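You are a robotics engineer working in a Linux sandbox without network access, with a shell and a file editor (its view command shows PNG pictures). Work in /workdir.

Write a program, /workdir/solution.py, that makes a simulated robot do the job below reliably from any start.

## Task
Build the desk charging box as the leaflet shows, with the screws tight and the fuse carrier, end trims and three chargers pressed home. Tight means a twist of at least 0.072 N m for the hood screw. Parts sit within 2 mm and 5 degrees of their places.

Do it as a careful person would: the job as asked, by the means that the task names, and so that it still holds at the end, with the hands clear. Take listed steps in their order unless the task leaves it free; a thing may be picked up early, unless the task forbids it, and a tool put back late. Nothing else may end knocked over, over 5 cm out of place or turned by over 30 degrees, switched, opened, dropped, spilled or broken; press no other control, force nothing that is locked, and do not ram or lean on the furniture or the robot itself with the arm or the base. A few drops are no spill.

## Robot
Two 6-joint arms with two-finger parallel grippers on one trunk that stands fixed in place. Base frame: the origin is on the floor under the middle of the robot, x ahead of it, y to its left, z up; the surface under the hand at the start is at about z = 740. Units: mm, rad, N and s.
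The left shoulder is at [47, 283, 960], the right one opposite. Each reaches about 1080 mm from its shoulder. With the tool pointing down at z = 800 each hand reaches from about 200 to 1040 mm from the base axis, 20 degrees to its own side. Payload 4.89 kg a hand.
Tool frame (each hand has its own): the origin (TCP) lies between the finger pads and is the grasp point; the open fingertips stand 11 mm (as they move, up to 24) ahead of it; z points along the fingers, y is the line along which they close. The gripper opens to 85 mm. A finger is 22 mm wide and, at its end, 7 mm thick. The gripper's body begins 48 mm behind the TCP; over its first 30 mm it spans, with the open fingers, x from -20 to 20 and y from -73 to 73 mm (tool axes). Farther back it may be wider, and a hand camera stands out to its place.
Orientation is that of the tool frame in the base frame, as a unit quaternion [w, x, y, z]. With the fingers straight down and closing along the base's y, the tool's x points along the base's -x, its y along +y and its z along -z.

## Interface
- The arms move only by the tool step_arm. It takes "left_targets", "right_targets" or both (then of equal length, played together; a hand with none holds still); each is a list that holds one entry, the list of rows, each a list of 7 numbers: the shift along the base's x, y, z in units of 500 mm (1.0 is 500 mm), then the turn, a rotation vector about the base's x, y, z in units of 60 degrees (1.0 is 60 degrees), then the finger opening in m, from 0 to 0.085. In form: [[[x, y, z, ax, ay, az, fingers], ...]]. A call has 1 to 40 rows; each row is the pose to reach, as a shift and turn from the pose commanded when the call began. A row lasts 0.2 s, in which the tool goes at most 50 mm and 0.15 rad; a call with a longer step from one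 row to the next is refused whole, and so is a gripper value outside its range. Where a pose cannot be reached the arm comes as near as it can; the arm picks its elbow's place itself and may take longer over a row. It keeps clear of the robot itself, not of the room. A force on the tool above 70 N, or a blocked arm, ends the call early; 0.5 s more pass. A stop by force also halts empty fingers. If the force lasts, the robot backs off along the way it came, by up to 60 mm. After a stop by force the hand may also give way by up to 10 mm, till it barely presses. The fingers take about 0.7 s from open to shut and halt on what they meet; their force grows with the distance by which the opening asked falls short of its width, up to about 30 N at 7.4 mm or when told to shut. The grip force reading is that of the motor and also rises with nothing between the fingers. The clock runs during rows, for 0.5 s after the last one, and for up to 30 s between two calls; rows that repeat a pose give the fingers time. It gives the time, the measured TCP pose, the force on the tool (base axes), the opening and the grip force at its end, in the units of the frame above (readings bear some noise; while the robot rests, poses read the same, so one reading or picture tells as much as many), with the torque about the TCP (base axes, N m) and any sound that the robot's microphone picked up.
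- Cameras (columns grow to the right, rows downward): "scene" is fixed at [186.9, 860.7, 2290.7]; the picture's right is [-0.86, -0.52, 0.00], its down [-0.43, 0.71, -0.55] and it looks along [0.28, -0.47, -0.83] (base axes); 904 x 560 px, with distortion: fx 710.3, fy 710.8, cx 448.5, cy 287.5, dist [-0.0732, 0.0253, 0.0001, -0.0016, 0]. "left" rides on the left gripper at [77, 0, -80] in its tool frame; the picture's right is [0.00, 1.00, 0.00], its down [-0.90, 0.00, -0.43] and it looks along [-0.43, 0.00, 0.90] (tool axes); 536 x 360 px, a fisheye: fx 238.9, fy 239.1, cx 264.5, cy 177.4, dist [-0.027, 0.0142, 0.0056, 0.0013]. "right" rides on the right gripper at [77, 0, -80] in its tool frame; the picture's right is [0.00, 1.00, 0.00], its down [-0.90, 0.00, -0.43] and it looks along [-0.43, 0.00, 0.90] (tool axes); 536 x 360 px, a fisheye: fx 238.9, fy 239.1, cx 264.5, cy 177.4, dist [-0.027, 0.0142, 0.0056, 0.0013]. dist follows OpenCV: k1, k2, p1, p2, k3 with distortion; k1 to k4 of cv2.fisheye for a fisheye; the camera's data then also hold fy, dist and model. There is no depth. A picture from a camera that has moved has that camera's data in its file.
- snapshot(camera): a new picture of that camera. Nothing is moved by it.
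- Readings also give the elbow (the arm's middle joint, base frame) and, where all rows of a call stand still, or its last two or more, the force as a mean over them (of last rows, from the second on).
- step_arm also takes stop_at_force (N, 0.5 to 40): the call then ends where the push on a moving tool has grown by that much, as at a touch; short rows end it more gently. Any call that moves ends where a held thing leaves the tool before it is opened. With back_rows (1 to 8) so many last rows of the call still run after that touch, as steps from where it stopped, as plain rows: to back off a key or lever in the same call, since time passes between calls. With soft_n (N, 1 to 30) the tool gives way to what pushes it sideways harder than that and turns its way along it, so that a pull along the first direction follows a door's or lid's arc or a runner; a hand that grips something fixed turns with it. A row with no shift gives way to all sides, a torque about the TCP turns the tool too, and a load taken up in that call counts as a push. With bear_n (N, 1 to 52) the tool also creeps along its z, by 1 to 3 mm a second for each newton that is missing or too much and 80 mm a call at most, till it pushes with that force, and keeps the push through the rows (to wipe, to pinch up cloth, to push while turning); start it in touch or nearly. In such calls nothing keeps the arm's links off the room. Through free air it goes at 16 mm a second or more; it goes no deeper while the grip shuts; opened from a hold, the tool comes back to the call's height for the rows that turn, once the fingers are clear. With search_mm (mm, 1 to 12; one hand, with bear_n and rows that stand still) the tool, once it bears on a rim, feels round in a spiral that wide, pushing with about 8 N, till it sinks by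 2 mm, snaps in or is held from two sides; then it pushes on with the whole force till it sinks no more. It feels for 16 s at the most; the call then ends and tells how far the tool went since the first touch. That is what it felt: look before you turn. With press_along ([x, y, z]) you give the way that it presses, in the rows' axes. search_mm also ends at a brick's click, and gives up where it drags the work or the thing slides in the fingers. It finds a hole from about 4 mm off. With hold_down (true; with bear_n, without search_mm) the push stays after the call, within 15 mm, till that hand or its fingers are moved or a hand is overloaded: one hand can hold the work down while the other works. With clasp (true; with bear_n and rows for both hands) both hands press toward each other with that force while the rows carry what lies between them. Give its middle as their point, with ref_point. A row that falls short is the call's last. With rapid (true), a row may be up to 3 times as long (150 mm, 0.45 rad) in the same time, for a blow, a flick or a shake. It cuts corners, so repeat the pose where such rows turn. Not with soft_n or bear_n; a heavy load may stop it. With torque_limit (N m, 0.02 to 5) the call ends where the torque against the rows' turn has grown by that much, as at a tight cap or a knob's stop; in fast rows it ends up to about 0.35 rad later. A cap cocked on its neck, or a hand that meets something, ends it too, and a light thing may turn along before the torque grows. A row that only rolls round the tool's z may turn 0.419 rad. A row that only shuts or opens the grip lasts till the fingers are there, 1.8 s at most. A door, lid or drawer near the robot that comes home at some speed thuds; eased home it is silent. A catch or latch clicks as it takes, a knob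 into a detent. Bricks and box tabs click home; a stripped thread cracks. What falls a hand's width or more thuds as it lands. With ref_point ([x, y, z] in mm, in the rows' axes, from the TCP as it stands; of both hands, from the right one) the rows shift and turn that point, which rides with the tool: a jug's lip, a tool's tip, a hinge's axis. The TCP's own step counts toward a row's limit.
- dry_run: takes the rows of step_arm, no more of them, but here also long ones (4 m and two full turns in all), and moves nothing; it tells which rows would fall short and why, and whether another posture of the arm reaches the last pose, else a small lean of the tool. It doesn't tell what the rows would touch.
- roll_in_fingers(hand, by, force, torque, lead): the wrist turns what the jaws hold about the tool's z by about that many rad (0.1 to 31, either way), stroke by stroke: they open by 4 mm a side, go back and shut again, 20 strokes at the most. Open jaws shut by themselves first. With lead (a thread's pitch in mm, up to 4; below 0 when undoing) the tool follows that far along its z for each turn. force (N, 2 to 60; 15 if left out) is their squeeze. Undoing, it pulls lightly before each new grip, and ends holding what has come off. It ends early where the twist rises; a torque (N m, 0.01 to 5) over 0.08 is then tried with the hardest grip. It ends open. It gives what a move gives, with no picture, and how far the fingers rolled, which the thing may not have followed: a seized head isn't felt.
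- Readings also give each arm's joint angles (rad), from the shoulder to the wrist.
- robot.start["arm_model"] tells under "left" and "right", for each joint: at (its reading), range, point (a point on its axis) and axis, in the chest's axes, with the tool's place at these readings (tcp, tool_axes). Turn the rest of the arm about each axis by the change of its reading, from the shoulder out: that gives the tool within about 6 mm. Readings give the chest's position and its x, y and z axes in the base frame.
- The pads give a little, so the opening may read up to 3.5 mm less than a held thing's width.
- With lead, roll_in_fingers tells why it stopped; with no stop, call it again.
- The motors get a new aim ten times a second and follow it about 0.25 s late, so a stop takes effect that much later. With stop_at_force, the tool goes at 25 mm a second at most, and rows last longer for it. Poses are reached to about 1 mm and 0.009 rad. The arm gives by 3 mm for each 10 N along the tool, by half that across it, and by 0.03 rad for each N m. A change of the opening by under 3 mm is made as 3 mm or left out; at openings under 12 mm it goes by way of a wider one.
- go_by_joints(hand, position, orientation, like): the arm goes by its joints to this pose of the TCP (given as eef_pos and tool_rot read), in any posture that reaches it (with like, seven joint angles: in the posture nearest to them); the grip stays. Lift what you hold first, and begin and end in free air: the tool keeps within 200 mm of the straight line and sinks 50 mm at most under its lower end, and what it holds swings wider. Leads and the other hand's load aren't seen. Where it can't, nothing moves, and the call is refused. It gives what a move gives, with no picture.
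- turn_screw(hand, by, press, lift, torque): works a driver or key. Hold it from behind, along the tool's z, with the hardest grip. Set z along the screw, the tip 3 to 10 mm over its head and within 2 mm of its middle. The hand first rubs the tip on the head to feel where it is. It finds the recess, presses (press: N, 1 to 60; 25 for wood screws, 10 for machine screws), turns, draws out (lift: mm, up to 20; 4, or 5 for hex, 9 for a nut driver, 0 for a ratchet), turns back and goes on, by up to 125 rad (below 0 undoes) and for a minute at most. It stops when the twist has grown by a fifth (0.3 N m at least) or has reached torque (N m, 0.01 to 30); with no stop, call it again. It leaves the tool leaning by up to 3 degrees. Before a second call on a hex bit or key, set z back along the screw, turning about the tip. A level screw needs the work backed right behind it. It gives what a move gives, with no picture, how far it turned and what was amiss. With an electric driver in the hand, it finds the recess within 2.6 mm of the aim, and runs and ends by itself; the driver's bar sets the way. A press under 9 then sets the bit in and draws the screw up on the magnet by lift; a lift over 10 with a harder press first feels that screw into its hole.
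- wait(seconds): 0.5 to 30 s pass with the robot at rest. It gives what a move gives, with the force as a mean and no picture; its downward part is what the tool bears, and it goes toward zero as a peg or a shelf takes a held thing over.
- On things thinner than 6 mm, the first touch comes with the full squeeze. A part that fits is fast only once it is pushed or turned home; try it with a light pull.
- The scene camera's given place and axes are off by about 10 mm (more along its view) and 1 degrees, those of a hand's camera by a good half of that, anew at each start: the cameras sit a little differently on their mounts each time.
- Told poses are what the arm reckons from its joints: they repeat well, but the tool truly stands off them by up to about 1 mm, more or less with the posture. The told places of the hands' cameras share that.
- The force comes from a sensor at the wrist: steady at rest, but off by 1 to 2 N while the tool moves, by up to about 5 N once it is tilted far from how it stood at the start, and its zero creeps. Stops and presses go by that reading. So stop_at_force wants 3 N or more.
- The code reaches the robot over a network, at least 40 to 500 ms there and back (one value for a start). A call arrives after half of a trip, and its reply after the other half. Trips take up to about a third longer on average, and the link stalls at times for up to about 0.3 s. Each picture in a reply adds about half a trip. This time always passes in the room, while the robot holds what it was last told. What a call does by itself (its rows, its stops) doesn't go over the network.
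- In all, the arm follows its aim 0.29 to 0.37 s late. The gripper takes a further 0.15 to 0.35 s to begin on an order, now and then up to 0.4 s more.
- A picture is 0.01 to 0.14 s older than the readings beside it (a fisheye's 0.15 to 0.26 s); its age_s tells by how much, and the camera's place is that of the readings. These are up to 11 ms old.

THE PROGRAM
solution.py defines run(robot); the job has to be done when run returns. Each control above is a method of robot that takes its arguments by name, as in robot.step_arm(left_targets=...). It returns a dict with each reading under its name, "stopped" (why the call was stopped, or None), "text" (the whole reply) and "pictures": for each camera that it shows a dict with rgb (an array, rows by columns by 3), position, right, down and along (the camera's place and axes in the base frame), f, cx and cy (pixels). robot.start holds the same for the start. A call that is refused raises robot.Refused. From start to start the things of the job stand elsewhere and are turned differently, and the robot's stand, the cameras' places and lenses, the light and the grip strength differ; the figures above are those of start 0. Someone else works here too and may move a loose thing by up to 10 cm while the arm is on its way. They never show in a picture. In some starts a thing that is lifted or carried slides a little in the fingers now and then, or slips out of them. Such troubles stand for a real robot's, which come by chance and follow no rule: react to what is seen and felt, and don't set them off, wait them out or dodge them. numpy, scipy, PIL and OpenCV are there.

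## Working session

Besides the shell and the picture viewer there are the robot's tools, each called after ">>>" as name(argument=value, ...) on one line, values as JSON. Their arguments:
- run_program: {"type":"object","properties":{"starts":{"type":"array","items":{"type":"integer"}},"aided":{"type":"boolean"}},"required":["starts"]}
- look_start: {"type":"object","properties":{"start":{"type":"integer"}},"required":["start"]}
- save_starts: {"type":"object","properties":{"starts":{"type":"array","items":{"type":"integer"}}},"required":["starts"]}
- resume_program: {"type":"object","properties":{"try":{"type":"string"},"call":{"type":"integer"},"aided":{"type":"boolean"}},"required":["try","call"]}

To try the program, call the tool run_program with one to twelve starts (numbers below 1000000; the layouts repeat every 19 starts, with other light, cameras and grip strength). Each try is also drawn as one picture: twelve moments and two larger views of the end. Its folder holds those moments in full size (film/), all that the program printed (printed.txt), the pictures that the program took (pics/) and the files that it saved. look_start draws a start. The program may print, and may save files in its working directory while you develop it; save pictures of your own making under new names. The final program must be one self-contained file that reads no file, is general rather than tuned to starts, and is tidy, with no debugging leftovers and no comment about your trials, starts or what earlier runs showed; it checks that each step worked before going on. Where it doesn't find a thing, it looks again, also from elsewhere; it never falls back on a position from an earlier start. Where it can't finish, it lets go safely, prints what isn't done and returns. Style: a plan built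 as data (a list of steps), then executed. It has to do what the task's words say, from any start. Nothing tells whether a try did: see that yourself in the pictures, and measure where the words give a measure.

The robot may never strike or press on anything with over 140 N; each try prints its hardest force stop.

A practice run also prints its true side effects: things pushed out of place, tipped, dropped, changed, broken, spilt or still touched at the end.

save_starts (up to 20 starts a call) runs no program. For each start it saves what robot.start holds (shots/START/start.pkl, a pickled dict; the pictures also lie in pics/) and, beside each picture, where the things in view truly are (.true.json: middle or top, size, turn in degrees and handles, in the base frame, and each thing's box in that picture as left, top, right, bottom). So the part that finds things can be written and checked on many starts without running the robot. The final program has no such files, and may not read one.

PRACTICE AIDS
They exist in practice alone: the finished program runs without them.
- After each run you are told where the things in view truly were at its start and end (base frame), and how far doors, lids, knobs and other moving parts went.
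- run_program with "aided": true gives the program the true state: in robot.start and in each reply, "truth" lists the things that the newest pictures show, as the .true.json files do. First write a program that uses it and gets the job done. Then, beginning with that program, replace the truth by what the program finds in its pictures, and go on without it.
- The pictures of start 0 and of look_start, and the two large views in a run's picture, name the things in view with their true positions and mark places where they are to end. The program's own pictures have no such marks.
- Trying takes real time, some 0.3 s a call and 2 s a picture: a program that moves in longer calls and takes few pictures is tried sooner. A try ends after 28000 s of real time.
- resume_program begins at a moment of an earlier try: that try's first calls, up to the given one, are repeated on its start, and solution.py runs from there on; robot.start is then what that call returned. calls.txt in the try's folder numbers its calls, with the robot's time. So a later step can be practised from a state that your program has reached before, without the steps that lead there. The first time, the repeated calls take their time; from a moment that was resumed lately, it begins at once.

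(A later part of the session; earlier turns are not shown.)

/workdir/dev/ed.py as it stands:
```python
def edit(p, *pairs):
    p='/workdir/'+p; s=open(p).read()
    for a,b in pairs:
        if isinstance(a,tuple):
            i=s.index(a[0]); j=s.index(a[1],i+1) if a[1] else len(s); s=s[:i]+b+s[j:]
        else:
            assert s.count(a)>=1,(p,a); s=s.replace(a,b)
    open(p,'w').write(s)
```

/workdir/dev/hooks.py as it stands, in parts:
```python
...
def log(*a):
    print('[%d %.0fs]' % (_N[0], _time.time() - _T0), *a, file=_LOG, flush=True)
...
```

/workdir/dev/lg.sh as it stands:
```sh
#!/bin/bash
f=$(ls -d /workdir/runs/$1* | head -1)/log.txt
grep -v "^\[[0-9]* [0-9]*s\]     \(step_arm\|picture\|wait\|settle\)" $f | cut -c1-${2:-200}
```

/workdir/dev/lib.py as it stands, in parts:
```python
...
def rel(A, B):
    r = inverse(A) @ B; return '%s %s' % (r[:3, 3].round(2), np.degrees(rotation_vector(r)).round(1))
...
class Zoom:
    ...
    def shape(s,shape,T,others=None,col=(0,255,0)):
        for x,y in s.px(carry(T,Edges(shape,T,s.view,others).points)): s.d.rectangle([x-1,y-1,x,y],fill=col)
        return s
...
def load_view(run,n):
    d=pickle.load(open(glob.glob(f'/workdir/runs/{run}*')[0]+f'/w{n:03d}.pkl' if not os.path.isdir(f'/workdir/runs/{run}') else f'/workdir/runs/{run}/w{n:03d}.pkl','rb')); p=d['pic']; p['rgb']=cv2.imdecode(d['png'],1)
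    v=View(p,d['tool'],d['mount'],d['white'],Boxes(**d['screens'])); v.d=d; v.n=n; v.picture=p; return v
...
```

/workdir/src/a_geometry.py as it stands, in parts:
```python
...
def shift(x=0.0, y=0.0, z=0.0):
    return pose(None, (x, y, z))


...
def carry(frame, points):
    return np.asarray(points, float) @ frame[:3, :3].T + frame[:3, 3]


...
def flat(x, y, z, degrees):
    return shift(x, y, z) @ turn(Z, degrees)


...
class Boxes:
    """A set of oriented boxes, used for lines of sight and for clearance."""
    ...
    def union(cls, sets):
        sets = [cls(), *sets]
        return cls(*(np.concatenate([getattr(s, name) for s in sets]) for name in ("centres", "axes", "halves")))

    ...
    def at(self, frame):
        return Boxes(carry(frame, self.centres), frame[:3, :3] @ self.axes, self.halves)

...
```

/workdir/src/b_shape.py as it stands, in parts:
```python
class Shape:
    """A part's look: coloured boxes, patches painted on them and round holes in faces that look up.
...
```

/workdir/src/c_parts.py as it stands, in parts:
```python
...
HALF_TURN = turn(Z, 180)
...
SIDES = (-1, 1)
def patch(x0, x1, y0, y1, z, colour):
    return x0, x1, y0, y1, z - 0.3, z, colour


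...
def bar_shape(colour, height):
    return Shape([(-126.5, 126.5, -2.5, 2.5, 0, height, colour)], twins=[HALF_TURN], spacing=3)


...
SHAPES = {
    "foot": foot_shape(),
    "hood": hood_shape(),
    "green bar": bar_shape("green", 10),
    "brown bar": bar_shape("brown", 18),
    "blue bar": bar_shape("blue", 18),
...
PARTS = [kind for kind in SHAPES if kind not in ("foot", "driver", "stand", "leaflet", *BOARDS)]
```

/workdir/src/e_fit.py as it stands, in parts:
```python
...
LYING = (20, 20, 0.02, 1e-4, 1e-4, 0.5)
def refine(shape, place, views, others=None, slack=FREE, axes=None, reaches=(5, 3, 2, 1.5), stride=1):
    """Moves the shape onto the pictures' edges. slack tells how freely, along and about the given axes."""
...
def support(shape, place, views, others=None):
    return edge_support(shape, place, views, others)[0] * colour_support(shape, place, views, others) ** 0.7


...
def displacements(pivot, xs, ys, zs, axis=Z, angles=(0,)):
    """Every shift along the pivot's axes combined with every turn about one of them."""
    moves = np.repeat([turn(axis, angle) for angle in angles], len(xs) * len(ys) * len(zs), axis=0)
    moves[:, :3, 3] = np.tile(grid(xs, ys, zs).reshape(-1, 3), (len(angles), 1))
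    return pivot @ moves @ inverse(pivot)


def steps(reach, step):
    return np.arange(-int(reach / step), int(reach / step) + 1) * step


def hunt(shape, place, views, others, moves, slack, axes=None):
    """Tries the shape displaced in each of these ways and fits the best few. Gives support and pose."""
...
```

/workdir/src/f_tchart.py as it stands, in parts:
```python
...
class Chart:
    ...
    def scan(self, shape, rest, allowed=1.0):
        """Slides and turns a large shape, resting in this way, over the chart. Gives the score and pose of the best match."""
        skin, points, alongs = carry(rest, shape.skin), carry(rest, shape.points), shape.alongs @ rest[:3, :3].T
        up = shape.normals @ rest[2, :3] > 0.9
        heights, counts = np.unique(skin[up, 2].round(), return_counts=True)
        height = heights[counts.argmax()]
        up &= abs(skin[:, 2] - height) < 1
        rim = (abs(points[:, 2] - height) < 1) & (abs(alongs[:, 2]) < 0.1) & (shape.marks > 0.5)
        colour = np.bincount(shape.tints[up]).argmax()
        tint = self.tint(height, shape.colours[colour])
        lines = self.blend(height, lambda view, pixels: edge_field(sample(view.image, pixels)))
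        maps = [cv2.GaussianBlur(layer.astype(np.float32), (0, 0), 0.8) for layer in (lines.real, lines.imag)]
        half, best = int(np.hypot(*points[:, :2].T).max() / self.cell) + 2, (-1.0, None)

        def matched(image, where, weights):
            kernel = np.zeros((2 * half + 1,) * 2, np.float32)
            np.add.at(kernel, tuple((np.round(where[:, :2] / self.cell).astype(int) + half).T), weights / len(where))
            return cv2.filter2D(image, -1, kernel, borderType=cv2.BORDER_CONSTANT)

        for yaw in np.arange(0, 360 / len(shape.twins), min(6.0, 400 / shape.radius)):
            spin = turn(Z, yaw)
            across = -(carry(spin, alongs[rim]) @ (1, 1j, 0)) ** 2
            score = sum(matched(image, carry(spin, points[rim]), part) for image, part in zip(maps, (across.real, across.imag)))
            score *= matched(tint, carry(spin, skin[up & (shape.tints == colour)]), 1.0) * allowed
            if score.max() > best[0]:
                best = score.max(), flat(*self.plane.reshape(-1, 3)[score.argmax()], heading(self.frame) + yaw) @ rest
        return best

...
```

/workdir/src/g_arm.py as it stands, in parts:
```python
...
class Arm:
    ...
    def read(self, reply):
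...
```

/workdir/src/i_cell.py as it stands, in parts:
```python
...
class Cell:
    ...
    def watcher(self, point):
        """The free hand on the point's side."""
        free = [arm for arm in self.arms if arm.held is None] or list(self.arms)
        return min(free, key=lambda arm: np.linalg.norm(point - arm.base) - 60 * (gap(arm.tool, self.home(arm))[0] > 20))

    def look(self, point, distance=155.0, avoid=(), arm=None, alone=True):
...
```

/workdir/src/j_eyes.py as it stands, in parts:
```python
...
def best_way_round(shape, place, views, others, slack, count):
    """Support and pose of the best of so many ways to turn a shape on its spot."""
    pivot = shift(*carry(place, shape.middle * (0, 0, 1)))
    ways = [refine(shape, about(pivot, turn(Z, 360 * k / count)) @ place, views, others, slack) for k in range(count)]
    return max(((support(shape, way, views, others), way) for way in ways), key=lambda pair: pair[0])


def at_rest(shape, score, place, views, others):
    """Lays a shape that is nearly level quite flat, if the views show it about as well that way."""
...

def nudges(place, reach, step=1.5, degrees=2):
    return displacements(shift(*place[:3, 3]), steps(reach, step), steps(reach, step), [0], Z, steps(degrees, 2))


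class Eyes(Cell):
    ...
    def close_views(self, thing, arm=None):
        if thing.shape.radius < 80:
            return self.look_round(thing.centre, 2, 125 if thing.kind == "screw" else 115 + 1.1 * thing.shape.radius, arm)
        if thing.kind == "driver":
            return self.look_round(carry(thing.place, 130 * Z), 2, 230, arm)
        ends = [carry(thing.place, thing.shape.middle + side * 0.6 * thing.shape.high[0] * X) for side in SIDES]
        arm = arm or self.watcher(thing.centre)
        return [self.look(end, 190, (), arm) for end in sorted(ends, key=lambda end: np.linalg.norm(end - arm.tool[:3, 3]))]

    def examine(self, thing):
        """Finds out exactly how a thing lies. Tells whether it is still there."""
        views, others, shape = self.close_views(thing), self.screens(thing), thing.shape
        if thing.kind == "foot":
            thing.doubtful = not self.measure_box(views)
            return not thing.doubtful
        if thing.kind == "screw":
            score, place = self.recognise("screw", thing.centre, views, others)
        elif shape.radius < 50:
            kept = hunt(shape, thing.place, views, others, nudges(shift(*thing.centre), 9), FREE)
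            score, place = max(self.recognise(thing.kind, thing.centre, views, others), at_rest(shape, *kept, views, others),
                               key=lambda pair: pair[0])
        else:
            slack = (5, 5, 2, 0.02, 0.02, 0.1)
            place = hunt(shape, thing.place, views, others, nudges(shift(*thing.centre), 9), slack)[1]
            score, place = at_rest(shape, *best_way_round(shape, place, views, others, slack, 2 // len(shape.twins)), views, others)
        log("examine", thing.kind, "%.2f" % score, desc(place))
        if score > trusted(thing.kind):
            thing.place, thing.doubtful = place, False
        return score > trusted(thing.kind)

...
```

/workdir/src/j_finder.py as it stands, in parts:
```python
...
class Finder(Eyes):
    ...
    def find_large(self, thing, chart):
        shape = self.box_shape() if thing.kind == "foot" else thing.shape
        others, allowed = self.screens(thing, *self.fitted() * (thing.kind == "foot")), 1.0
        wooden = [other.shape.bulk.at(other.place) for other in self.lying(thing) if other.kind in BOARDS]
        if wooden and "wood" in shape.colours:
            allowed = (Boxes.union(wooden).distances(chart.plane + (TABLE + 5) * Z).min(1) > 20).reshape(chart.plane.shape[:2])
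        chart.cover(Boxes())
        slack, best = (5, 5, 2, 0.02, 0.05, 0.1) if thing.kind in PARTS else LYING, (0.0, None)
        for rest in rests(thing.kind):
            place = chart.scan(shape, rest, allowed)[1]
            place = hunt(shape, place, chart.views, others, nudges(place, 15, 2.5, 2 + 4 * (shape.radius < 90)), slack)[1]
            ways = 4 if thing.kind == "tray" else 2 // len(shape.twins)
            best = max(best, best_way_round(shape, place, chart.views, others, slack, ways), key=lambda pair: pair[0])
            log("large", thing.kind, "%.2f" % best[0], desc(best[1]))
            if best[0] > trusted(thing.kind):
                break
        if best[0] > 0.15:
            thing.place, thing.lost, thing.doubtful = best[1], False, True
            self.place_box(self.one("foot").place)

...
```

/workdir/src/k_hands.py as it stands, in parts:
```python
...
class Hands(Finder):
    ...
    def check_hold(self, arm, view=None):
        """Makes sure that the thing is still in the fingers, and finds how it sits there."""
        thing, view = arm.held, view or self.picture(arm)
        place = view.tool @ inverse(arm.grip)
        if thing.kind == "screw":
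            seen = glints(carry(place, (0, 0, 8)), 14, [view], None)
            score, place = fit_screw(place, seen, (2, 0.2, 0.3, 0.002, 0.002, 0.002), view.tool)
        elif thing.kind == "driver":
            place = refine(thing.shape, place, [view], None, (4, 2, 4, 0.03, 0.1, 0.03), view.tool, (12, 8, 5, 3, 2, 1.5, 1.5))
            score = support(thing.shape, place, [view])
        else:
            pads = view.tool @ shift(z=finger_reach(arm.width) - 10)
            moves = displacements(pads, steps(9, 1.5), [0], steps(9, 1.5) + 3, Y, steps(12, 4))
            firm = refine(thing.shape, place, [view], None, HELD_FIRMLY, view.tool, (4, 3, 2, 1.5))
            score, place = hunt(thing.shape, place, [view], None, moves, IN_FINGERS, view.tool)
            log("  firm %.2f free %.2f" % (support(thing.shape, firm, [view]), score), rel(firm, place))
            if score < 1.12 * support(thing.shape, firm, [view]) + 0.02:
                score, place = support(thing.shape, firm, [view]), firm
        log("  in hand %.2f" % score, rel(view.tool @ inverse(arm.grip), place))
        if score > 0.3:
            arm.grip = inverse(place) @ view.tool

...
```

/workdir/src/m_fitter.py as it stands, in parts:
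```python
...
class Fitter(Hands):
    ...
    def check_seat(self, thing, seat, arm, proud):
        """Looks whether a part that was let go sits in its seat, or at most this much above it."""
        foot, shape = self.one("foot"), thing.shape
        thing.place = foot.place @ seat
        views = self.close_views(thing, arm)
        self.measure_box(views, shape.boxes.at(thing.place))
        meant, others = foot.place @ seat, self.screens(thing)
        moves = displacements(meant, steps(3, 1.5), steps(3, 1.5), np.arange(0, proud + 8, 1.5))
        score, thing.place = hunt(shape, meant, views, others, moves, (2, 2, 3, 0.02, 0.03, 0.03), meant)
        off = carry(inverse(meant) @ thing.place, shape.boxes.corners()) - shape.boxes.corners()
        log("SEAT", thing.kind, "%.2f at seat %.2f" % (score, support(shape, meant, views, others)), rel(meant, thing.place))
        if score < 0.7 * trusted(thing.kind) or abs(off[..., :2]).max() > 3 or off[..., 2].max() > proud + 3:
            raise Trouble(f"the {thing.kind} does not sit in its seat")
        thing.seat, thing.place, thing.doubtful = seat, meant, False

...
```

View /workdir/pics/a.png

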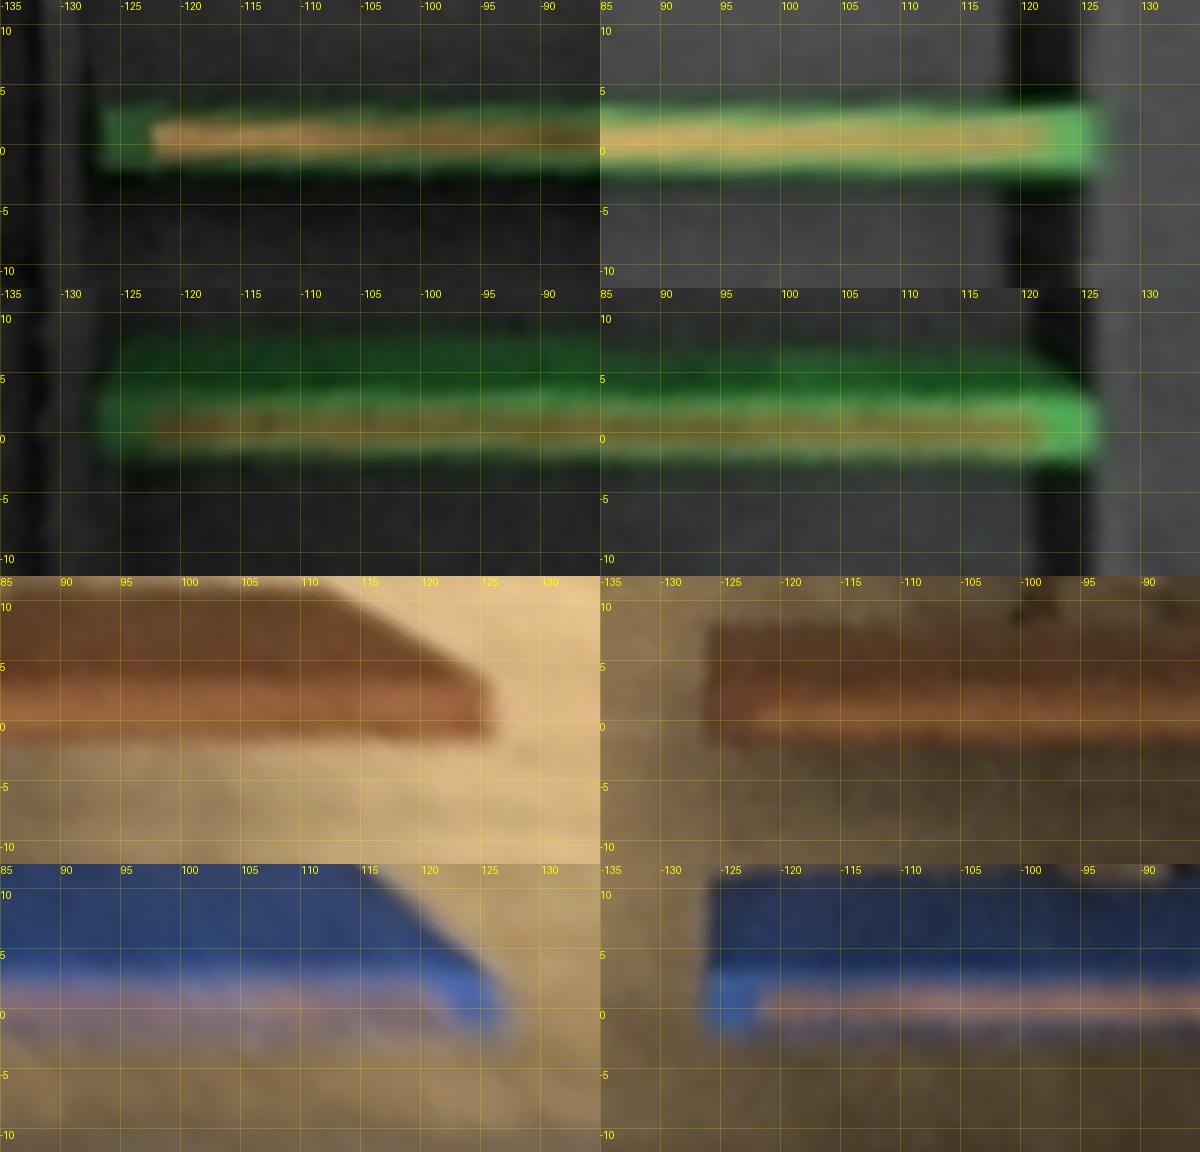

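```bash
cd /workdir; for s in 1 2; do dev/lg.sh 029_start$s 130 | grep -v "blob\|small\|large" | head -75; done
```

```text
[0 0s] STEP survey None 0
[19 86s] driver 0.61 [ 850.  -363.4  740.8] y-4.9 t0.5
[19 87s] leaflet 0.76 [879.5 -15.3 740. ] y0.3 t30.0
[19 89s] walls [np.float64(216.99995962377932), np.float64(-654.3714132560478)]
[117 351s] VS foot d[-0.3 -0.4 -0. ] yaw -0 tilt 0/0
[117 351s] VS hood d[ 0.2  0.1 -0. ] yaw 0 tilt 0/0
[117 351s] VS green bar d[ 0.1 -0.2  0.1] yaw -0 tilt 4/0
[117 351s] VS brown bar d[-0.1  0.1  0.9] yaw -0 tilt 4/0
[117 351s] VS blue bar d[ 0.8  0.4 -0.3] yaw -0 tilt 3/0
[117 351s] VS fuse block d[-0.2 -0.5  0. ] yaw 0 tilt 0/0
[117 351s] VS fuse carrier d[ 1.6  1.9 -2.8] yaw 1 tilt 148/133
[117 351s] VS switch d[0.6 0.2 0.5] yaw 0 tilt 0/0
[117 351s] VS socket d[-0.4  0.4  0.6] yaw -0 tilt 17/17
[117 351s] VS socket d[0.1 0.5 0.5] yaw -0 tilt 0/0
[117 351s] VS socket d[-0.4  0.5  0.2] yaw 0 tilt 17/17
[117 351s] VS usb d[ 0.4 -0.3  0.5] yaw -0 tilt 0/0
[117 351s] VS trim d[ 16.  -88.9   0. ] yaw 86 tilt 0/0
[117 351s] VS trim d[0.4 0.2 0.2] yaw 0 tilt 3/0
[117 351s] VS charger no truth
[117 351s] VS charger no truth
[117 351s] VS charger no truth
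[117 351s] VS screw d[-0.5 -0.3  0.7] yaw 128 tilt 78/78
[117 351s] VS screw d[1.  0.1 0.7] yaw -128 tilt 78/78
[117 351s] VS screw d[0.4 0.4 0.7] yaw 127 tilt 78/78
[117 351s] VS screw d[ 0.7  0.1 -0. ] yaw -154 tilt 0/0
[117 351s] snap 117 {}
[117 351s] STEP fit green bar (34, 0.0, 8.0) 0
[121 356s]   box 0.78 [-0.9   0.26  0.04] [ 0. -0.  0.]
[125 360s] examine green bar 0.57 [696.4 -14.5 762.2] y90.0 t0.0
[125 360s] take green bar left 5.0 [ 0.   0.  28.4] y-0.0 t180.0 7.0
[129 366s]   confirm 0.22 [-0.28 -0.42  0.  ] [0.  0.  0.3]
[129 366s] TROUBLE fit green bar the green bar does not show where it was
[129 366s] STEP fit green bar (34, 0.0, 8.0) 1
[134 371s] examine green bar 0.33 [697.4 -15.3 761.8] y90.0 t0.0
[134 371s] searching green bar
[145 385s] examine green bar 0.56 [701.5 -16.8 756.6] y90.3 t0.0
[145 385s] take green bar left 5.0 [ 0.   0.  28.4] y-0.0 t180.0 7.0
[147 388s]   confirm 0.15 [-1.25  1.21  0.  ] [ 0.  -0.   0.9]
[147 388s] TROUBLE fit green bar the green bar does not show where it was
[147 388s] STEP fit green bar (34, 0.0, 8.0) 2
[152 393s] examine green bar 0.23 [696.6 -15.2 756.3] y90.3 t0.0
[152 393s] searching green bar
[162 419s] examine green bar 0.26 [696.7 -14.7 762.8] y89.9 t0.0
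[162 419s] TROUBLE fit green bar the green bar does not show clearly
[162 419s] STEP fit green bar (34, 0.0, 8.0) 3
[163 420s] searching green bar
[174 435s] examine green bar 0.46 [696.3 -15.8 761.3] y90.0 t0.0
[174 436s] take green bar left 5.0 [ 0.   0.  28.4] y-0.0 t180.0 7.0
[176 438s]   confirm 0.30 [ 0.27 -0.75  0.01] [-0.  -0.   0.3]
[181 443s]   firm 0.00 free 0.01 [ -7.51  -0.04 -11.88] [-0.1 10.7 -0.2]
[181 443s]   in hand 0.00 [0. 0. 0.] [-0.  -0.  -0.1]
[183 445s]   firm 0.00 free 0.00 [-7.7  -0.05 -8.76] [-0.  12.8 -0.1]
[183 445s]   in hand 0.00 [-0. -0.  0.] [-0. -0.  0.]
[183 446s]   box 0.64 [0.53 0.03 0.  ] [ 0.  0. -0.]
[187 452s]   firm 0.00 free 0.00 [-10.24  -0.02   8.1 ] [-0.1  3.   0. ]
[187 452s]   in hand 0.00 [ 0. -0.  0.] [-0. -0.  0.]
[187 452s]   box 0.63 [ 0.05  0.02 -0.  ] [ 0.  0. -0.]
[188 454s]   touch [ 0.1 -0.3 -0.5]
[189 456s]   bear [ 0.2 -0.5 -0.6] [-2.9  1.7  7.9]
[195 463s]   box 0.66 [ 0.08  0.12 -0.03] [0. 0. 0.]
[195 463s] SEAT green bar 0.42 at seat 0.40 [-0.13  0.08  1.71] [-0.1 -0.5  0.1]
[195 463s] DONE fit green bar d[-0.3 -0.1 -0. ] yaw -0 tilt 0/0
[195 463s] snap 195 {}
[195 463s] STEP fit brown bar (34, -12.5, 8.0) 0
[199 467s] examine brown bar 0.73 [733.1 -15.2 759.8] y90.2 t0.0
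[199 467s] take brown bar left 5.0 [ 0.   0.  36.4] y-0.0 t180.0 7.0
[201 469s]   confirm 0.73 [-0.    0.61 -0.02] [0.2 0.  0.2]
[206 474s]   firm 0.62 free 0.72 [-7.54 -0.07 -8.45] [-0.1 11.7 -0.1]
[206 474s]   in hand 0.72 [-7.53 -0.07 -8.45] [-0.2 11.7 -0.2]
[208 477s]   firm 0.59 free 0.62 [ 0.37 -0.01  0.6 ] [-0.1 -2.5 -0.1]
[208 477s]   in hand 0.59 [ 0.04 -0.    0.01] [-0. -0. -0.]
[208 478s]   box 0.57 [ 0.06 -0.21 -0.01] [-0. -0. -0.]
[213 484s]   firm 0.49 free 0.52 [-0.36 -0.01 -0.9 ] [0.  1.9 0.1]
[213 484s]   in hand 0.49 [-0.03  0.02 -0.01] [0.  0.  0.1]
[213 484s]   box 0.59 [ 0.21  0.21 -0.02] [-0. -0.  0.]
[0 0s] STEP survey None 0
[19 76s] driver 0.58 [ 890.6 -296.5  740.4] y-5.1 t0.6
[19 78s] leaflet 0.77 [929.6  33.9 740. ] y0.3 t30.0
[19 81s] walls [np.float64(220.00005888231192), np.float64(-651.2737933487313)]
[111 331s] VS foot d[ 0.1 -0.8 -0. ] yaw 0 tilt 0/0
[111 331s] VS hood d[ 0.5 -0.7 -0.1] yaw -0 tilt 0/0
[111 331s] VS green bar d[-0.4 -0.5  1. ] yaw 0 tilt 7/0
[111 331s] VS brown bar d[ 0.7 -0.8 -0.1] yaw -0 tilt 3/0
[111 331s] VS blue bar d[ 1.  -0.6 -0.6] yaw 0 tilt 3/0
[111 331s] VS fuse block d[ 0.4 -0.   0. ] yaw 1 tilt 0/0
[111 331s] VS fuse carrier d[ 0.3 -1.3  0. ] yaw 5 tilt 90/90
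[111 331s] VS switch d[0.3 0.  0.5] yaw -0 tilt 0/0
[111 331s] VS socket d[0.2 0.2 1.3] yaw -0 tilt 0/0
[111 331s] VS socket d[1.  0.4 0.5] yaw 0 tilt 17/17
[111 331s] VS socket d[ 0.5 -0.1  0.5] yaw 1 tilt 73/74
[111 331s] VS usb d[ 0.3 -0.1  0.5] yaw 0 tilt 0/0
[111 331s] VS trim d[-0.  -0.8  0. ] yaw -0 tilt 0/0
[111 331s] VS trim d[ 0.2 -0.1 -0.8] yaw 0 tilt 0/0
[111 331s] VS charger d[   0.2 -136.2   -0. ] yaw 0 tilt 0/0
[111 331s] VS charger d[  0.1 -68.3  -0.3] yaw 0 tilt 0/0
[111 331s] VS charger d[ 0.2 -0.3 -0.1] yaw -0 tilt 0/0
[111 331s] VS screw d[ 0.2  0.1 -0. ] yaw -177 tilt 0/0
[111 331s] VS screw d[-0.   0.6 -0.3] yaw 179 tilt 78/77
[111 331s] VS screw d[-0.3  0.6 -0.3] yaw -180 tilt 78/77
[111 331s] VS screw d[-0.2 -0.2 -0. ] yaw -105 tilt 0/0
[111 331s] snap 111 {}
[111 331s] STEP fit green bar (34, 0.0, 8.0) 0
[116 337s]   box 0.74 [ 0.41 -0.46  0.03] [-0.  0.  0.]
[120 342s] examine green bar 0.69 [748.   34.8 761.2] y89.9 t8.7
[120 342s] take green bar left 5.0 [ 0.   0.  28.4] y-0.0 t180.0 7.0
[122 344s]   confirm 0.71 [ 0.01  0.04 -0.02] [0. 0. 0.]
[127 349s]   firm 0.02 free 0.02 [ 2.26 -0.07  5.26] [ 0.  -0.1  0. ]
[127 349s]   in hand 0.02 [0.   0.01 0.  ] [-0.  -0.  -0.1]
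[129 352s]   firm 0.05 free 0.07 [0.25 0.04 2.6 ] [-0.  -2.2 -0. ]
[129 352s]   in hand 0.05 [0.02 0.02 0.  ] [-0.   0.  -0.1]
[129 352s]   box 0.70 [-0.03  0.37  0.02] [-0. -0. -0.]
[134 358s]   firm 0.05 free 0.09 [-8.99 -0.06  5.56] [ 0.  -0.4  0. ]
[134 358s]   in hand 0.09 [-8.97 -0.02  5.56] [ 0.  -0.4 -0.1]
[134 358s]   box 0.66 [-0.18 -0.39  0.04] [-0. -0.  0.]
[138 363s]   touch [ 0.  -0.1 -1.5]
[139 366s]   bear [ 0.4 -0.3 -1.6] [-1.3 -0.3  7.2]
[145 372s]   box 0.73 [0.18 0.27 0.02] [-0.  0.  0.]
[145 372s] SEAT green bar 0.36 at seat 0.36 [-0.44 -0.4   0.57] [-0.9  0.1 -0.1]
[145 372s] DONE fit green bar d[-0.  -0.3  0.1] yaw 0 tilt 0/0
[145 372s] snap 145 {}
[145 372s] STEP fit brown bar (34, -12.5, 8.0) 0
[149 377s] examine brown bar 0.61 [783.6  34.8 764.3] y90.1 t3.7
[149 377s] take brown bar left 5.0 [ 0.   0.  36.4] y-0.0 t180.0 7.0
[151 379s]   confirm 0.66 [0.01 0.24 0.  ] [ 0.1 -0.   0.3]
[156 383s] TROUBLE fit brown bar the brown bar left the fingers
[156 383s] STEP fit brown bar (34, -12.5, 8.0) 1
[158 385s] searching brown bar
[169 400s] examine brown bar 0.67 [784.7  35.  761.2] y89.8 t0.0
[169 401s] take brown bar left 5.0 [ 0.   0.  36.4] y-0.0 t180.0 7.0
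[171 404s]   confirm 0.63 [-1.56  2.7  -0.01] [ 0.2 -0.   0.6]
[176 409s]   firm 0.66 free 0.74 [ 4.16 -0.    4.14] [ 0.1 -5.4 -0.2]
[176 409s]   in hand 0.66 [ 0. -0.  0.] [-0.  -0.  -0.1]
[178 412s]   firm 0.69 free 0.74 [-0.2   0.11  1.17] [ 0.1  1.3 -0. ]
[178 412s]   in hand 0.69 [-0.05  0.1   0.  ] [-0.   0.   0.2]
[178 412s]   box 0.58 [-0.06  0.24  0.  ] [ 0. -0. -0.]
[183 418s]   firm 0.62 free 0.65 [-0.37  0.07  0.66] [0.1 2.  0. ]
[183 418s]   in hand 0.62 [-0.03  0.06  0.  ] [-0.  0. -0.]
[183 419s]   box 0.50 [ 0.25 -0.7  -0.01] [-0.   0.   0.4]
[187 425s]   touch [ 0.  -0.8  1.8]
[188 427s]   bear [ 0.2 -1.1 -1.2] [ 0.1 -1.8  8.7]
[194 433s]   box 0.67 [-0.    0.27 -0.  ] [ 0.   0.  -0.4]
[194 433s] SEAT brown bar 0.78 at seat 0.73 [0.49 0.03 0.54] [-0.8 -0.2  0.1]
[194 433s] DONE fit brown bar d[ 0.9 -0.9  0.1] yaw 0 tilt 0/0
[194 433s] snap 194 {}
[194 433s] STEP fit blue bar (34, 12.5, 8.0) 0
[198 438s] examine blue bar 0.58 [819.8  34.5 764.1] y90.0 t0.0
[198 438s] take blue bar left 5.0 [ 0.   0.  36.4] y-0.0 t180.0 7.0
[200 441s]   confirm 0.06 [ 1.58 -0.13 -0.01] [ 0.   0.  -0.4]
[200 441s] TROUBLE fit blue bar the blue bar does not show where it was
[200 441s] STEP fit blue bar (34, 12.5, 8.0) 1
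```

```bash
cd /workdir; grep -n "^\[15[0-8] " runs/029_start2/log.txt | cut -c1-330; echo; dev/lg.sh 029_start1 130 | grep -v "blob\|small\|large" | sed -n '76,100p'
```

```text
246:[150 378s]     step_arm 6  l [777.2, 35.4, 865.5] F[0.5, 0.1, -0.6] M[0.0, 0.08, 0.02] w18.7 g0.0 t 429.7  
247:[151 379s]     picture 56 left
248:[151 379s]   confirm 0.66 [0.01 0.24 0.  ] [ 0.1 -0.   0.3]
249:[152 380s]     step_arm 3  l [780.4, 34.0, 812.4] F[0.2, -0.6, -0.3] M[0.1, 0.02, 0.05] w18.7 g0.2 t 431.9  
250:[152 380s]     settle [ 0.  -0.9 -0.2]
251:[153 380s]     step_arm 4  l [780.1, 35.4, 812.6] F[0.3, -0.5, -0.4] M[0.07, 0.06, 0.04] w18.7 g0.1 t 433.7  
252:[153 380s]     settle [-0.3  0.5 -0. ]
253:[154 381s]     step_arm 4 {'stop_at_force': 5} l [781.1, 34.8, 800.5] F[0.3, -0.5, -0.2] M[0.08, 0.04, 0.03] w18.7 g0.1 t 435.4  
254:[155 382s]     step_arm 3  l [781.1, 34.8, 800.7] F[0.0, -0.7, -0.1] M[0.11, 0.01, 0.0] w4.9 g33.7 t 437.6  
255:[156 383s]     step_arm 4  l [781.3, 34.8, 835.8] F[0.1, -0.1, -0.7] M[0.01, 0.02, 0.02] w0.0 g29.8 t 439.3 STOP stopped in row 4 (left hand): the held thing left the tool; the commanded pose is now the measured one stopped in row 4 (left hand): the held thing left the tool; the commanded pose is now the measured one
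256:[156 383s] TROUBLE fit brown bar the brown bar left the fingers
257:[156 383s] STEP fit brown bar (34, -12.5, 8.0) 1
258:[157 384s]     wait  {'seconds': 0.5} l [781.3, 34.7, 835.7] F[0.0, -0.4, -0.7] M[0.06, 0.01, 0.02] w0.0 g29.4 r [400.4, -319.9, 1089.7] F[0.4, -1.2, -0.4] M[0.18, 0.06, 0.0] w85.1 g0.0 t 440.6  
259:[158 385s]     step_arm 3  l [781.1, 34.7, 857.0] F[0.1, 0.2, -1.0] M[0.0, 0.01, 0.0] w0.0 g30.0 t 442.2  
260:[158 385s] searching brown bar

[216 489s]   touch [-0.3 -0.1 -3.8]
[217 491s]   bear [ 0.1 -0.2 -9.9] [-0.3  0.1  6. ]
[223 497s]   box 0.58 [-0.26 -0.02 -0.02] [0. 0. 0.]
[223 497s] SEAT brown bar 0.79 at seat 0.77 [-0.9   0.19  0.24] [-0.1  0.1  0.1]
[223 497s] DONE fit brown bar d[ 0.2 -1.6 -3.1] yaw -0 tilt 0/1
[223 497s] snap 223 {}
[223 497s] STEP fit blue bar (34, 12.5, 8.0) 0
[227 502s] examine blue bar 0.41 [769.8 -14.2 764.1] y90.0 t0.0
[227 502s] take blue bar left 5.0 [ 0.   0.  36.4] y-0.0 t180.0 7.0
[229 504s]   confirm 0.07 [ 0.02  1.02 -0.03] [0.2 0.  0.3]
[229 504s] TROUBLE fit blue bar the blue bar does not show where it was
[229 504s] STEP fit blue bar (34, 12.5, 8.0) 1
[234 509s] examine blue bar 0.04 [768.5 -15.3 764.7] y90.0 t1.0
[234 509s] searching blue bar
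[245 523s] examine blue bar 0.54 [770.  -14.8 762.7] y90.2 t0.0
[245 523s] take blue bar left 5.0 [ 0.   0.  36.4] y-0.0 t180.0 7.0
[247 525s]   confirm 0.05 [ 0.14  0.14 -0.02] [ 0.  -0.  -0.3]
[247 525s] TROUBLE fit blue bar the blue bar does not show where it was
[247 525s] STEP fit blue bar (34, 12.5, 8.0) 2
[252 530s] examine blue bar 0.03 [769.2 -15.3 763.3] y90.1 t1.3
[252 530s] searching blue bar
[262 554s] examine blue bar 0.04 [769.  -23.7 764.3] y89.8 t0.7
[262 554s] TROUBLE fit blue bar the blue bar does not show clearly
[262 554s] STEP fit blue bar (34, 12.5, 8.0) 3
[263 554s] searching blue bar
```

```bash
cd /workdir; cat > /tmp/e.py <<'E'
exec(open('/workdir/dev/ed.py').read())
edit('src/c_parts.py',
 ('return Shape([(-126.5, 126.5, -2.5, 2.5, 0, height, colour)], twins=[HALF_TURN], spacing=3)',
  'return Shape([(-126.5, 126.5, -2.5, 2.5, 0, height, colour)], [patch(-122, 122, -1.4, 1.4, height, "copper")],\n                 twins=[HALF_TURN], spacing=3)'))
edit('src/e_fit.py',
 ('    "wood":', '    "copper": ((-0.5, 0.7), (-0.7, 0.9), (0.25, 2.5)),\n    "wood":'))
edit('src/f_tchart.py',
 ('        skin, points, alongs = carry(rest, shape.skin)', '        shape = Shape(shape.recipe[0], twins=shape.twins[1:], spacing=shape.spacing)\n        skin, points, alongs = carry(rest, shape.skin)'))
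E
python3 /tmp/e.py
cat > dev/t7.py <<'E'
exec(open('/workdir/dev/lib.py').read())
old=lambda c,h: Shape([(-126.5, 126.5, -2.5, 2.5, 0, h, c)], twins=[HALF_TURN], spacing=3)
def half(c,h):
    s=bar_shape(c,h); s.marks[(s.marks==2)&(abs(s.alongs[:,0])>.5)]=0; return s
for run,ids,kind,T in [('029_start0',(46,47),'green',flat(797,-15,762,90)),('029_start0',(48,),'green',flat(797,-15,762,90)),('029_start0',(52,53),'green',flat(669.3,-29.7,748,85.8)),('029_start0',(59,60),'green',flat(669.3,-29.7,748,85.8)),
   ('029_start0',(46,47),'brown',flat(833,-15,762,90)),('029_start0',(46,47),'blue',flat(869,-15,762,90)),('029_start0',(59,60),'blue',flat(869,-15,762,90))]:
    V=[load_view(run,n) for n in ids]; h=10 if kind=='green' else 18
    O=Boxes.union([SHAPES[k].boxes.at(p) for k,p in V[0].d['things'] if k!=kind+' bar'])
    print(ids,kind)
    for nm,s in (('old',old(kind,h)),('new',bar_shape(kind,h)),('half',half(kind,h))):
        a=refine(s,T,V,O,LYING); b=refine(s,T,V,O,(5,5,2,.02,.02,.1))
        print('  ',nm,'%.2f'%support(s,a,V,O),rel(T,a),'| %.2f'%support(s,b,V,O),rel(T,b))
E
python3 dev/t7.py
```

```text
(46, 47) green
   old 0.36 [ 0.03 -0.53  0.  ] [ 0.  -0.   0.1] | 0.33 [-0.12  0.02  1.2 ] [-0.5  0.1  0. ]
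   new 0.66 [-0.  -0.3  0. ] [ 0. -0.  0.] | 0.66 [ 0.08 -0.04  1.38] [-0.1 -0.1  0.1]
   half 0.60 [ 0.03 -0.53 -0.  ] [0.  0.  0.1] | 0.57 [0.12 0.09 1.51] [-0.6 -0.3  0.1]
(48,) green
   old 0.09 [-0.7   0.65 -0.  ] [0.  0.  0.3] | 0.09 [-0.33  0.68 -0.12] [0.  0.1 0.3]
   new 0.66 [-1.09  0.   -0.  ] [-0. -0.  0.] | 0.66 [-0.58  0.06 -0.41] [ 0. -0.  0.]
   half 0.63 [-0.94  0.66 -0.  ] [0.  0.  0.3] | 0.63 [-0.49  0.68 -0.15] [0.  0.1 0.3]
(52, 53) green
   old 0.25 [ 0.09  0.27 -0.  ] [-0.  0. -0.] | 0.25 [ 0.17  0.27 -0.28] [-0. -0. -0.]
   new 0.64 [ 0.   0.1 -0. ] [ 0. -0.  0.] | 0.64 [ 0.03  0.11 -0.22] [ 0.  -0.1  0. ]
   half 0.76 [-0.01  0.27 -0.  ] [-0. -0. -0.] | 0.76 [ 0.01  0.27 -0.22] [-0.  -0.1 -0. ]
(59, 60) green
   old 0.67 [ 0.11  0.24 -0.  ] [-0. -0.  0.] | 0.69 [-0.28 -0.45 -1.16] [-0.3 -0.3  0.2]
   new 0.59 [ 0.02  0.05 -0.  ] [-0.   0.   0.1] | 0.59 [-0.24 -0.24 -0.53] [-0.3 -0.3  0.2]
   half 0.91 [ 0.11  0.24 -0.  ] [-0. -0.  0.] | 0.92 [-0.27 -0.28 -0.85] [-0.3 -0.3  0.2]
(46, 47) brown
   old 0.61 [ 0.21 -0.22 -0.  ] [-0.   0.   0.2] | 0.69 [ 0.22 -0.42  0.84] [-2.1  0.1  0.1]
   new 0.61 [ 0.25 -0.17 -0.  ] [-0.  0.  0.] | 0.66 [ 0.32 -0.43  0.73] [-2.1 -0.2  0.2]
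   half 0.62 [ 0.22 -0.22 -0.  ] [-0.   0.   0.2] | 0.70 [ 0.22 -0.42  0.85] [-2.1  0.1  0.1]
(46, 47) blue
   old 0.53 [ 0.44 -0.93  0.  ] [-0.  -0.   0.1] | 0.54 [ 0.42 -0.43  0.92] [-0.8  0.   0.1]
   new 0.66 [ 0.44 -0.24  0.  ] [-0.  0.  0.] | 0.71 [ 0.4  -0.59  0.54] [-2.5  0.1 -0. ]
   half 0.70 [ 0.47 -0.93  0.  ] [-0.  -0.   0.1] | 0.72 [ 0.41 -0.47  0.87] [-0.8  0.1  0.1]
(59, 60) blue
   old 0.55 [ 0.18  0.52 -0.  ] [-0.   0.  -0.1] | 0.59 [ 0.09 -1.59 -0.81] [-0.7 -0.3  0.5]
   new 0.69 [ 0.25  0.75 -0.  ] [-0.   0.  -0.2] | 0.71 [ 0.31 -1.91 -0.83] [-1.  -0.3  0.2]
   half 0.75 [ 0.21  0.49 -0.  ] [-0.   0.  -0.1] | 0.78 [ 0.12 -1.61 -0.82] [-0.7 -0.3  0.4]
```

```bash
cd /workdir; cat > /tmp/e.py <<'E'
exec(open('/workdir/dev/ed.py').read())
edit('src/j_eyes.py',
 (('        ends = [carry(thing.place, thing.shape.middle + side * 0.6','    def examine'),
'''        ends = [carry(thing.place, thing.shape.middle + side * 0.5 * thing.shape.high[0] * X) for side in SIDES]
        arm, views = arm or self.watcher(thing.centre), []
        avoid = [Z + slope * thing.place[:3, 0] for slope in np.linspace(-1.2, 1.2, 9)]
        for end in sorted(ends, key=lambda end: np.linalg.norm(end - arm.tool[:3, 3])):
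            views.append(self.look(end, 190, end + np.array(avoid), arm))
            avoid.append(views[-1].eye - end)
        return views

'''),
 (('            slack = (5, 5, 2, 0.02, 0.02, 0.1)','        log("examine"'),
'''            place = hunt(shape, thing.place, views, others, nudges(shift(*thing.centre), 9), LYING)[1]
            score, place = best_way_round(shape, place, views, others, LYING, 2 // len(shape.twins))
            score, place = if_better(shape, score, place, views, others)
'''),
 ('def nudges(', '''def if_better(shape, score, place, views, others):
    """Lets a long shape rise and lean, if the views show it clearly better that way."""
    pivot = place @ shift(*shape.middle)
    moves = displacements(pivot, [0], steps(6, 2), steps(6, 2), Y, np.degrees(steps(9, 3) / shape.radius))
    free = at_rest(shape, *hunt(shape, place, views, others, moves, (5, 5, 5, 0.05, 0.05, 0.05)), views, others)
    return free if free[0] > 1.12 * score else (score, place)


def nudges('''))
edit('src/j_finder.py',
 ('slack, best = (5, 5, 2, 0.02, 0.05, 0.1) if thing.kind in PARTS else LYING, (0.0, None)','best = 0.0, None'),
 ('2 + 4 * (shape.radius < 90)), slack)[1]','2 + 4 * (shape.radius < 90)), LYING)[1]'),
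 ('chart.views, others, slack, ways)','chart.views, others, LYING, ways)'))
edit('src/k_hands.py',
 ('''            score = support(thing.shape, place, [view])
        else:''','''            score = support(thing.shape, place, [view])
        elif thing.kind.endswith("bar"):
            return
        else:'''))
edit('src/m_fitter.py',
 ('np.arange(0, proud + 8, 1.5))','np.arange(0, proud + 8, 1.5),\n                              Y, np.degrees(steps(3, 1.5) / shape.radius))'))
E
python3 /tmp/e.py; dev/build.sh dev/hooks.py dev/full.py
```

```text
2721 solution.py
```

>>> run_program(starts=[0,1,2,3], aided=true)

```text
start 0: the program ran to its end; ended at 1418 s after 693 calls; force stops 0; side effects: driver block power is still touched; picture: runs/030_start0/film.png
truly, at the start (base frame, mm): charging box foot middle [672.0, 4.0, 762.0], turned -94.0 degrees; green busbar middle [797.0, -15.0, 767.0], turned -90.0 degrees; brown busbar middle [833.0, -15.0, 771.0], turned -90.0 degrees; blue busbar middle [869.0, -15.0, 771.0], turned -90.0 degrees; fuse block middle [685.0, 438.0, 761.0], turned -110.0 degrees; switch module middle [744.0, 365.0, 774.0], turned -91.0 degrees; socket module middle [676.0, 358.0, 772.0], turned -128.0 degrees; socket module middle [924.0, 361.0, 772.0], turned -175.0 degrees; socket module middle [918.0, 203.0, 768.0], turned -79.0 degrees; usb module middle [769.0, 297.0, 772.0], turned 105.0 degrees; window hood middle [933.0, -15.0, 775.0], turned -90.0 degrees; fuse carrier middle [797.0, 226.0, 756.0], turned -87.0 degrees; hood screw middle [651.0, -459.0, 743.0], turned 125.0 degrees; end trim middle [746.0, -302.0, 758.0], turned 0.0 degrees; end trim middle [746.0, -397.0, 758.0], turned 0.0 degrees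; cube charger middle [826.0, -295.0, 778.0], turned -90.0 degrees
truly, at the end (base frame, mm): charging box foot middle [672.0, 5.0, 762.0], turned -94.0 degrees; switch module middle [677.0, 75.0, 770.0], turned -94.0 degrees; socket module middle [669.0, -28.0, 768.0], turned -93.0 degrees; socket module middle [673.0, 23.0, 768.0], turned -94.0 degrees; socket module middle [666.0, -80.0, 768.0], turned -94.0 degrees; usb module middle [663.0, -133.0, 768.0], turned 87.0 degrees; window hood middle [671.0, -3.0, 771.0], turned -93.0 degrees; fuse carrier middle [680.0, 124.0, 776.0], turned -93.0 degrees; hood screw middle [645.0, -171.0, 783.0], turned 71.0 degrees; hood screw middle [675.0, -173.0, 783.0], turned 152.0 degrees; end trim middle [746.0, -302.0, 758.0], turned 0.0 degrees; end trim middle [746.0, -397.0, 758.0], turned 0.0 degrees; cube charger middle [826.0, -295.0, 778.0], turned -90.0 degrees; cube charger middle [826.0, -363.0, 778.0], turned -90.0 degrees; cube charger middle [825.0, -431.0, 778.0], turned -90.0 degrees; electric cross screwdriver middle [386.0, -320.0, 1043.0], turned -90.0 degrees
stow driver: there is no place to look from
stow driver: there is no place to look from
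stow driver: there is no place to look from
stow driver: there is no place to look from
stow driver: there is no place to look from
stow driver: there is no place to look from
stow driver: there is no place to look from
LEFT 11

start 1: the program ran to its end; ended at 470 s after 177 calls; force stops 0; side effects: none; picture: runs/030_start1/film.png
truly, at the start (base frame, mm): charging box foot middle [600.0, -14.0, 762.0], turned -92.0 degrees; green busbar middle [697.0, -15.0, 767.0], turned -90.0 degrees; brown busbar middle [733.0, -15.0, 771.0], turned -90.0 degrees; blue busbar middle [769.0, -15.0, 771.0], turned -90.0 degrees; fuse block middle [729.0, 235.0, 765.0], turned -178.0 degrees; switch module middle [707.0, 418.0, 774.0], turned 36.0 degrees; socket module middle [801.0, 438.0, 766.0], turned 144.0 degrees; socket module middle [811.0, 349.0, 772.0], turned 52.0 degrees; socket module middle [564.0, 315.0, 766.0], turned -86.0 degrees; usb module middle [644.0, 294.0, 772.0], turned -95.0 degrees; window hood middle [833.0, -15.0, 775.0], turned -90.0 degrees; fuse carrier middle [562.0, 217.0, 754.0], turned -102.0 degrees; hood screw middle [680.0, -294.0, 755.0], turned 54.0 degrees; hood screw middle [590.0, -314.0, 760.0], turned -90.0 degrees; hood screw middle [676.0, -339.0, 755.0], turned -144.0 degrees; hood screw middle [582.0, -486.0, 743.0], turned -38.0 degrees
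truly, at the end (base frame, mm): charging box foot middle [600.0, -14.0, 762.0], turned -92.0 degrees; green busbar middle [599.0, -49.0, 753.0], turned -92.0 degrees; brown busbar middle [586.0, -48.0, 757.0], turned -92.0 degrees; blue busbar middle [769.0, -15.0, 771.0], turned -90.0 degrees; fuse block middle [729.0, 235.0, 765.0], turned -178.0 degrees; switch module middle [707.0, 418.0, 774.0], turned 36.0 degrees; socket module middle [801.0, 438.0, 766.0], turned 144.0 degrees; socket module middle [811.0, 349.0, 772.0], turned 52.0 degrees; socket module middle [564.0, 315.0, 766.0], turned -86.0 degrees; usb module middle [644.0, 294.0, 772.0], turned -95.0 degrees; window hood middle [833.0, -15.0, 775.0], turned -90.0 degrees; fuse carrier middle [562.0, 217.0, 754.0], turned -102.0 degrees; hood screw middle [680.0, -294.0, 755.0], turned 54.0 degrees; hood screw middle [590.0, -314.0, 760.0], turned -90.0 degrees; hood screw middle [676.0, -339.0, 755.0], turned -144.0 degrees; hood screw middle [582.0, -486.0, 743.0], turned -38.0 degrees
fit brown bar: the brown bar does not sit in its seat
fit brown bar: the fingers do not get at the brown bar
fit brown bar: the fingers do not get at the brown bar
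fit brown bar: the fingers do not get at the brown bar
fit brown bar: the fingers do not get at the brown bar
fit brown bar: the fingers do not get at the brown bar
fit brown bar: the fingers do not get at the brown bar
LEFT 29

start 2: the program ran to its end; ended at 790 s after 309 calls; force stops 0; side effects: none; picture: runs/030_start2/film.png
truly, at the start (base frame, mm): charging box foot middle [562.0, 67.0, 762.0], turned 109.0 degrees; green busbar middle [747.0, 35.0, 767.0], turned -90.0 degrees; brown busbar middle [783.0, 35.0, 771.0], turned -90.0 degrees; blue busbar middle [819.0, 35.0, 771.0], turned -90.0 degrees; fuse block middle [823.0, 474.0, 765.0], turned -43.0 degrees; switch module middle [664.0, 402.0, 774.0], turned -67.0 degrees; socket module middle [676.0, 503.0, 766.0], turned 136.0 degrees; socket module middle [810.0, 366.0, 772.0], turned 85.0 degrees; socket module middle [831.0, 255.0, 766.0], turned -98.0 degrees; usb module middle [745.0, 330.0, 772.0], turned -90.0 degrees; window hood middle [883.0, 35.0, 775.0], turned -90.0 degrees; fuse carrier middle [689.0, 302.0, 758.0], turned 82.0 degrees; hood screw middle [629.0, -385.0, 756.0], turned 113.0 degrees; end trim middle [701.0, -227.0, 758.0], turned -132.0 degrees; end trim middle [697.0, -345.0, 758.0], turned 0.0 degrees; cube charger middle [777.0, -242.0, 778.0], turned -90.0 degrees
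truly, at the end (base frame, mm): charging box foot middle [562.0, 67.0, 762.0], turned 109.0 degrees; green busbar middle [551.0, 99.0, 753.0], turned -71.0 degrees; brown busbar middle [563.0, 103.0, 757.0], turned -71.0 degrees; blue busbar middle [539.0, 95.0, 757.0], turned -71.0 degrees; fuse block middle [602.0, -45.0, 761.0], turned -71.0 degrees; switch module middle [664.0, 402.0, 774.0], turned -67.0 degrees; socket module middle [676.0, 503.0, 766.0], turned 136.0 degrees; socket module middle [810.0, 366.0, 772.0], turned 85.0 degrees; socket module middle [831.0, 255.0, 766.0], turned -98.0 degrees; usb module middle [745.0, 330.0, 772.0], turned -90.0 degrees; window hood middle [883.0, 35.0, 775.0], turned -90.0 degrees; fuse carrier middle [602.0, -45.0, 776.0], turned 109.0 degrees; hood screw middle [640.0, -230.0, 760.0], turned -90.0 degrees; hood screw middle [640.0, -264.0, 760.0], turned -90.0 degrees; hood screw middle [733.0, -301.0, 756.0], turned 60.0 degrees; hood screw middle [629.0, -385.0, 756.0], turned 113.0 degrees
fit fuse carrier: the fingers met something on their way to the fuse carrier
fit fuse carrier: the fuse carrier does not sit in its seat
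fit fuse carrier: the fingers do not get at the fuse carrier
fit fuse carrier: the fingers do not get at the fuse carrier
fit fuse carrier: the fingers do not get at the fuse carrier
fit fuse carrier: the fingers do not get at the fuse carrier
fit fuse carrier: the fingers do not get at the fuse carrier
LEFT 26

start 3: the program ran to its end; ended at 1618 s after 673 calls; force stops 0; side effects: driver block power is still touched; picture: runs/030_start3/film.png
truly, at the start (base frame, mm): charging box foot middle [537.0, -34.0, 762.0], turned 105.0 degrees; green busbar middle [747.0, -65.0, 767.0], turned -90.0 degrees; brown busbar middle [783.0, -65.0, 771.0], turned -90.0 degrees; blue busbar middle [819.0, -65.0, 771.0], turned -90.0 degrees; fuse block middle [676.0, 294.0, 765.0], turned 43.0 degrees; switch module middle [650.0, 414.0, 763.0], turned -85.0 degrees; socket module middle [882.0, 388.0, 766.0], turned 131.0 degrees; socket module middle [856.0, 295.0, 772.0], turned 163.0 degrees; socket module middle [845.0, 215.0, 772.0], turned -90.0 degrees; usb module middle [710.0, 201.0, 772.0], turned 57.0 degrees; window hood middle [883.0, -65.0, 775.0], turned -90.0 degrees; fuse carrier middle [604.0, 204.0, 753.0], turned -180.0 degrees; hood screw middle [640.0, -398.0, 760.0], turned -90.0 degrees; end trim middle [697.0, -350.0, 758.0], turned 0.0 degrees; end trim middle [697.0, -445.0, 758.0], turned 0.0 degrees; cube charger middle [777.0, -342.0, 778.0], turned -90.0 degrees
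truly, at the end (base frame, mm): charging box foot middle [537.0, -33.0, 762.0], turned 106.0 degrees; switch module middle [557.0, -100.0, 770.0], turned 106.0 degrees; socket module middle [514.0, 49.0, 768.0], turned 106.0 degrees; socket module middle [542.0, -50.0, 768.0], turned 106.0 degrees; socket module middle [528.0, 0.0, 768.0], turned 106.0 degrees; usb module middle [500.0, 100.0, 768.0], turned 106.0 degrees; window hood middle [535.0, -24.0, 771.0], turned 106.0 degrees; fuse carrier middle [570.0, -147.0, 776.0], turned -75.0 degrees; hood screw middle [475.0, 134.0, 783.0], turned -179.0 degrees; hood screw middle [566.0, -191.0, 783.0], turned -137.0 degrees; hood screw middle [503.0, 142.0, 783.0], turned 163.0 degrees; end trim middle [499.0, -347.0, 746.0], turned 90.0 degrees; end trim middle [697.0, -445.0, 758.0], turned 0.0 degrees; cube charger middle [777.0, -342.0, 778.0], turned -90.0 degrees; cube charger middle [777.0, -410.0, 778.0], turned -90.0 degrees; electric cross screwdriver middle [384.0, -321.0, 1043.0], turned -90.0 degrees
stow driver: there is no place to look from
stow driver: there is no place to look from
stow driver: there is no place to look from
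stow driver: there is no place to look from
stow driver: there is no place to look from
stow driver: there is no place to look from
stow driver: there is no place to look from
LEFT 11
```

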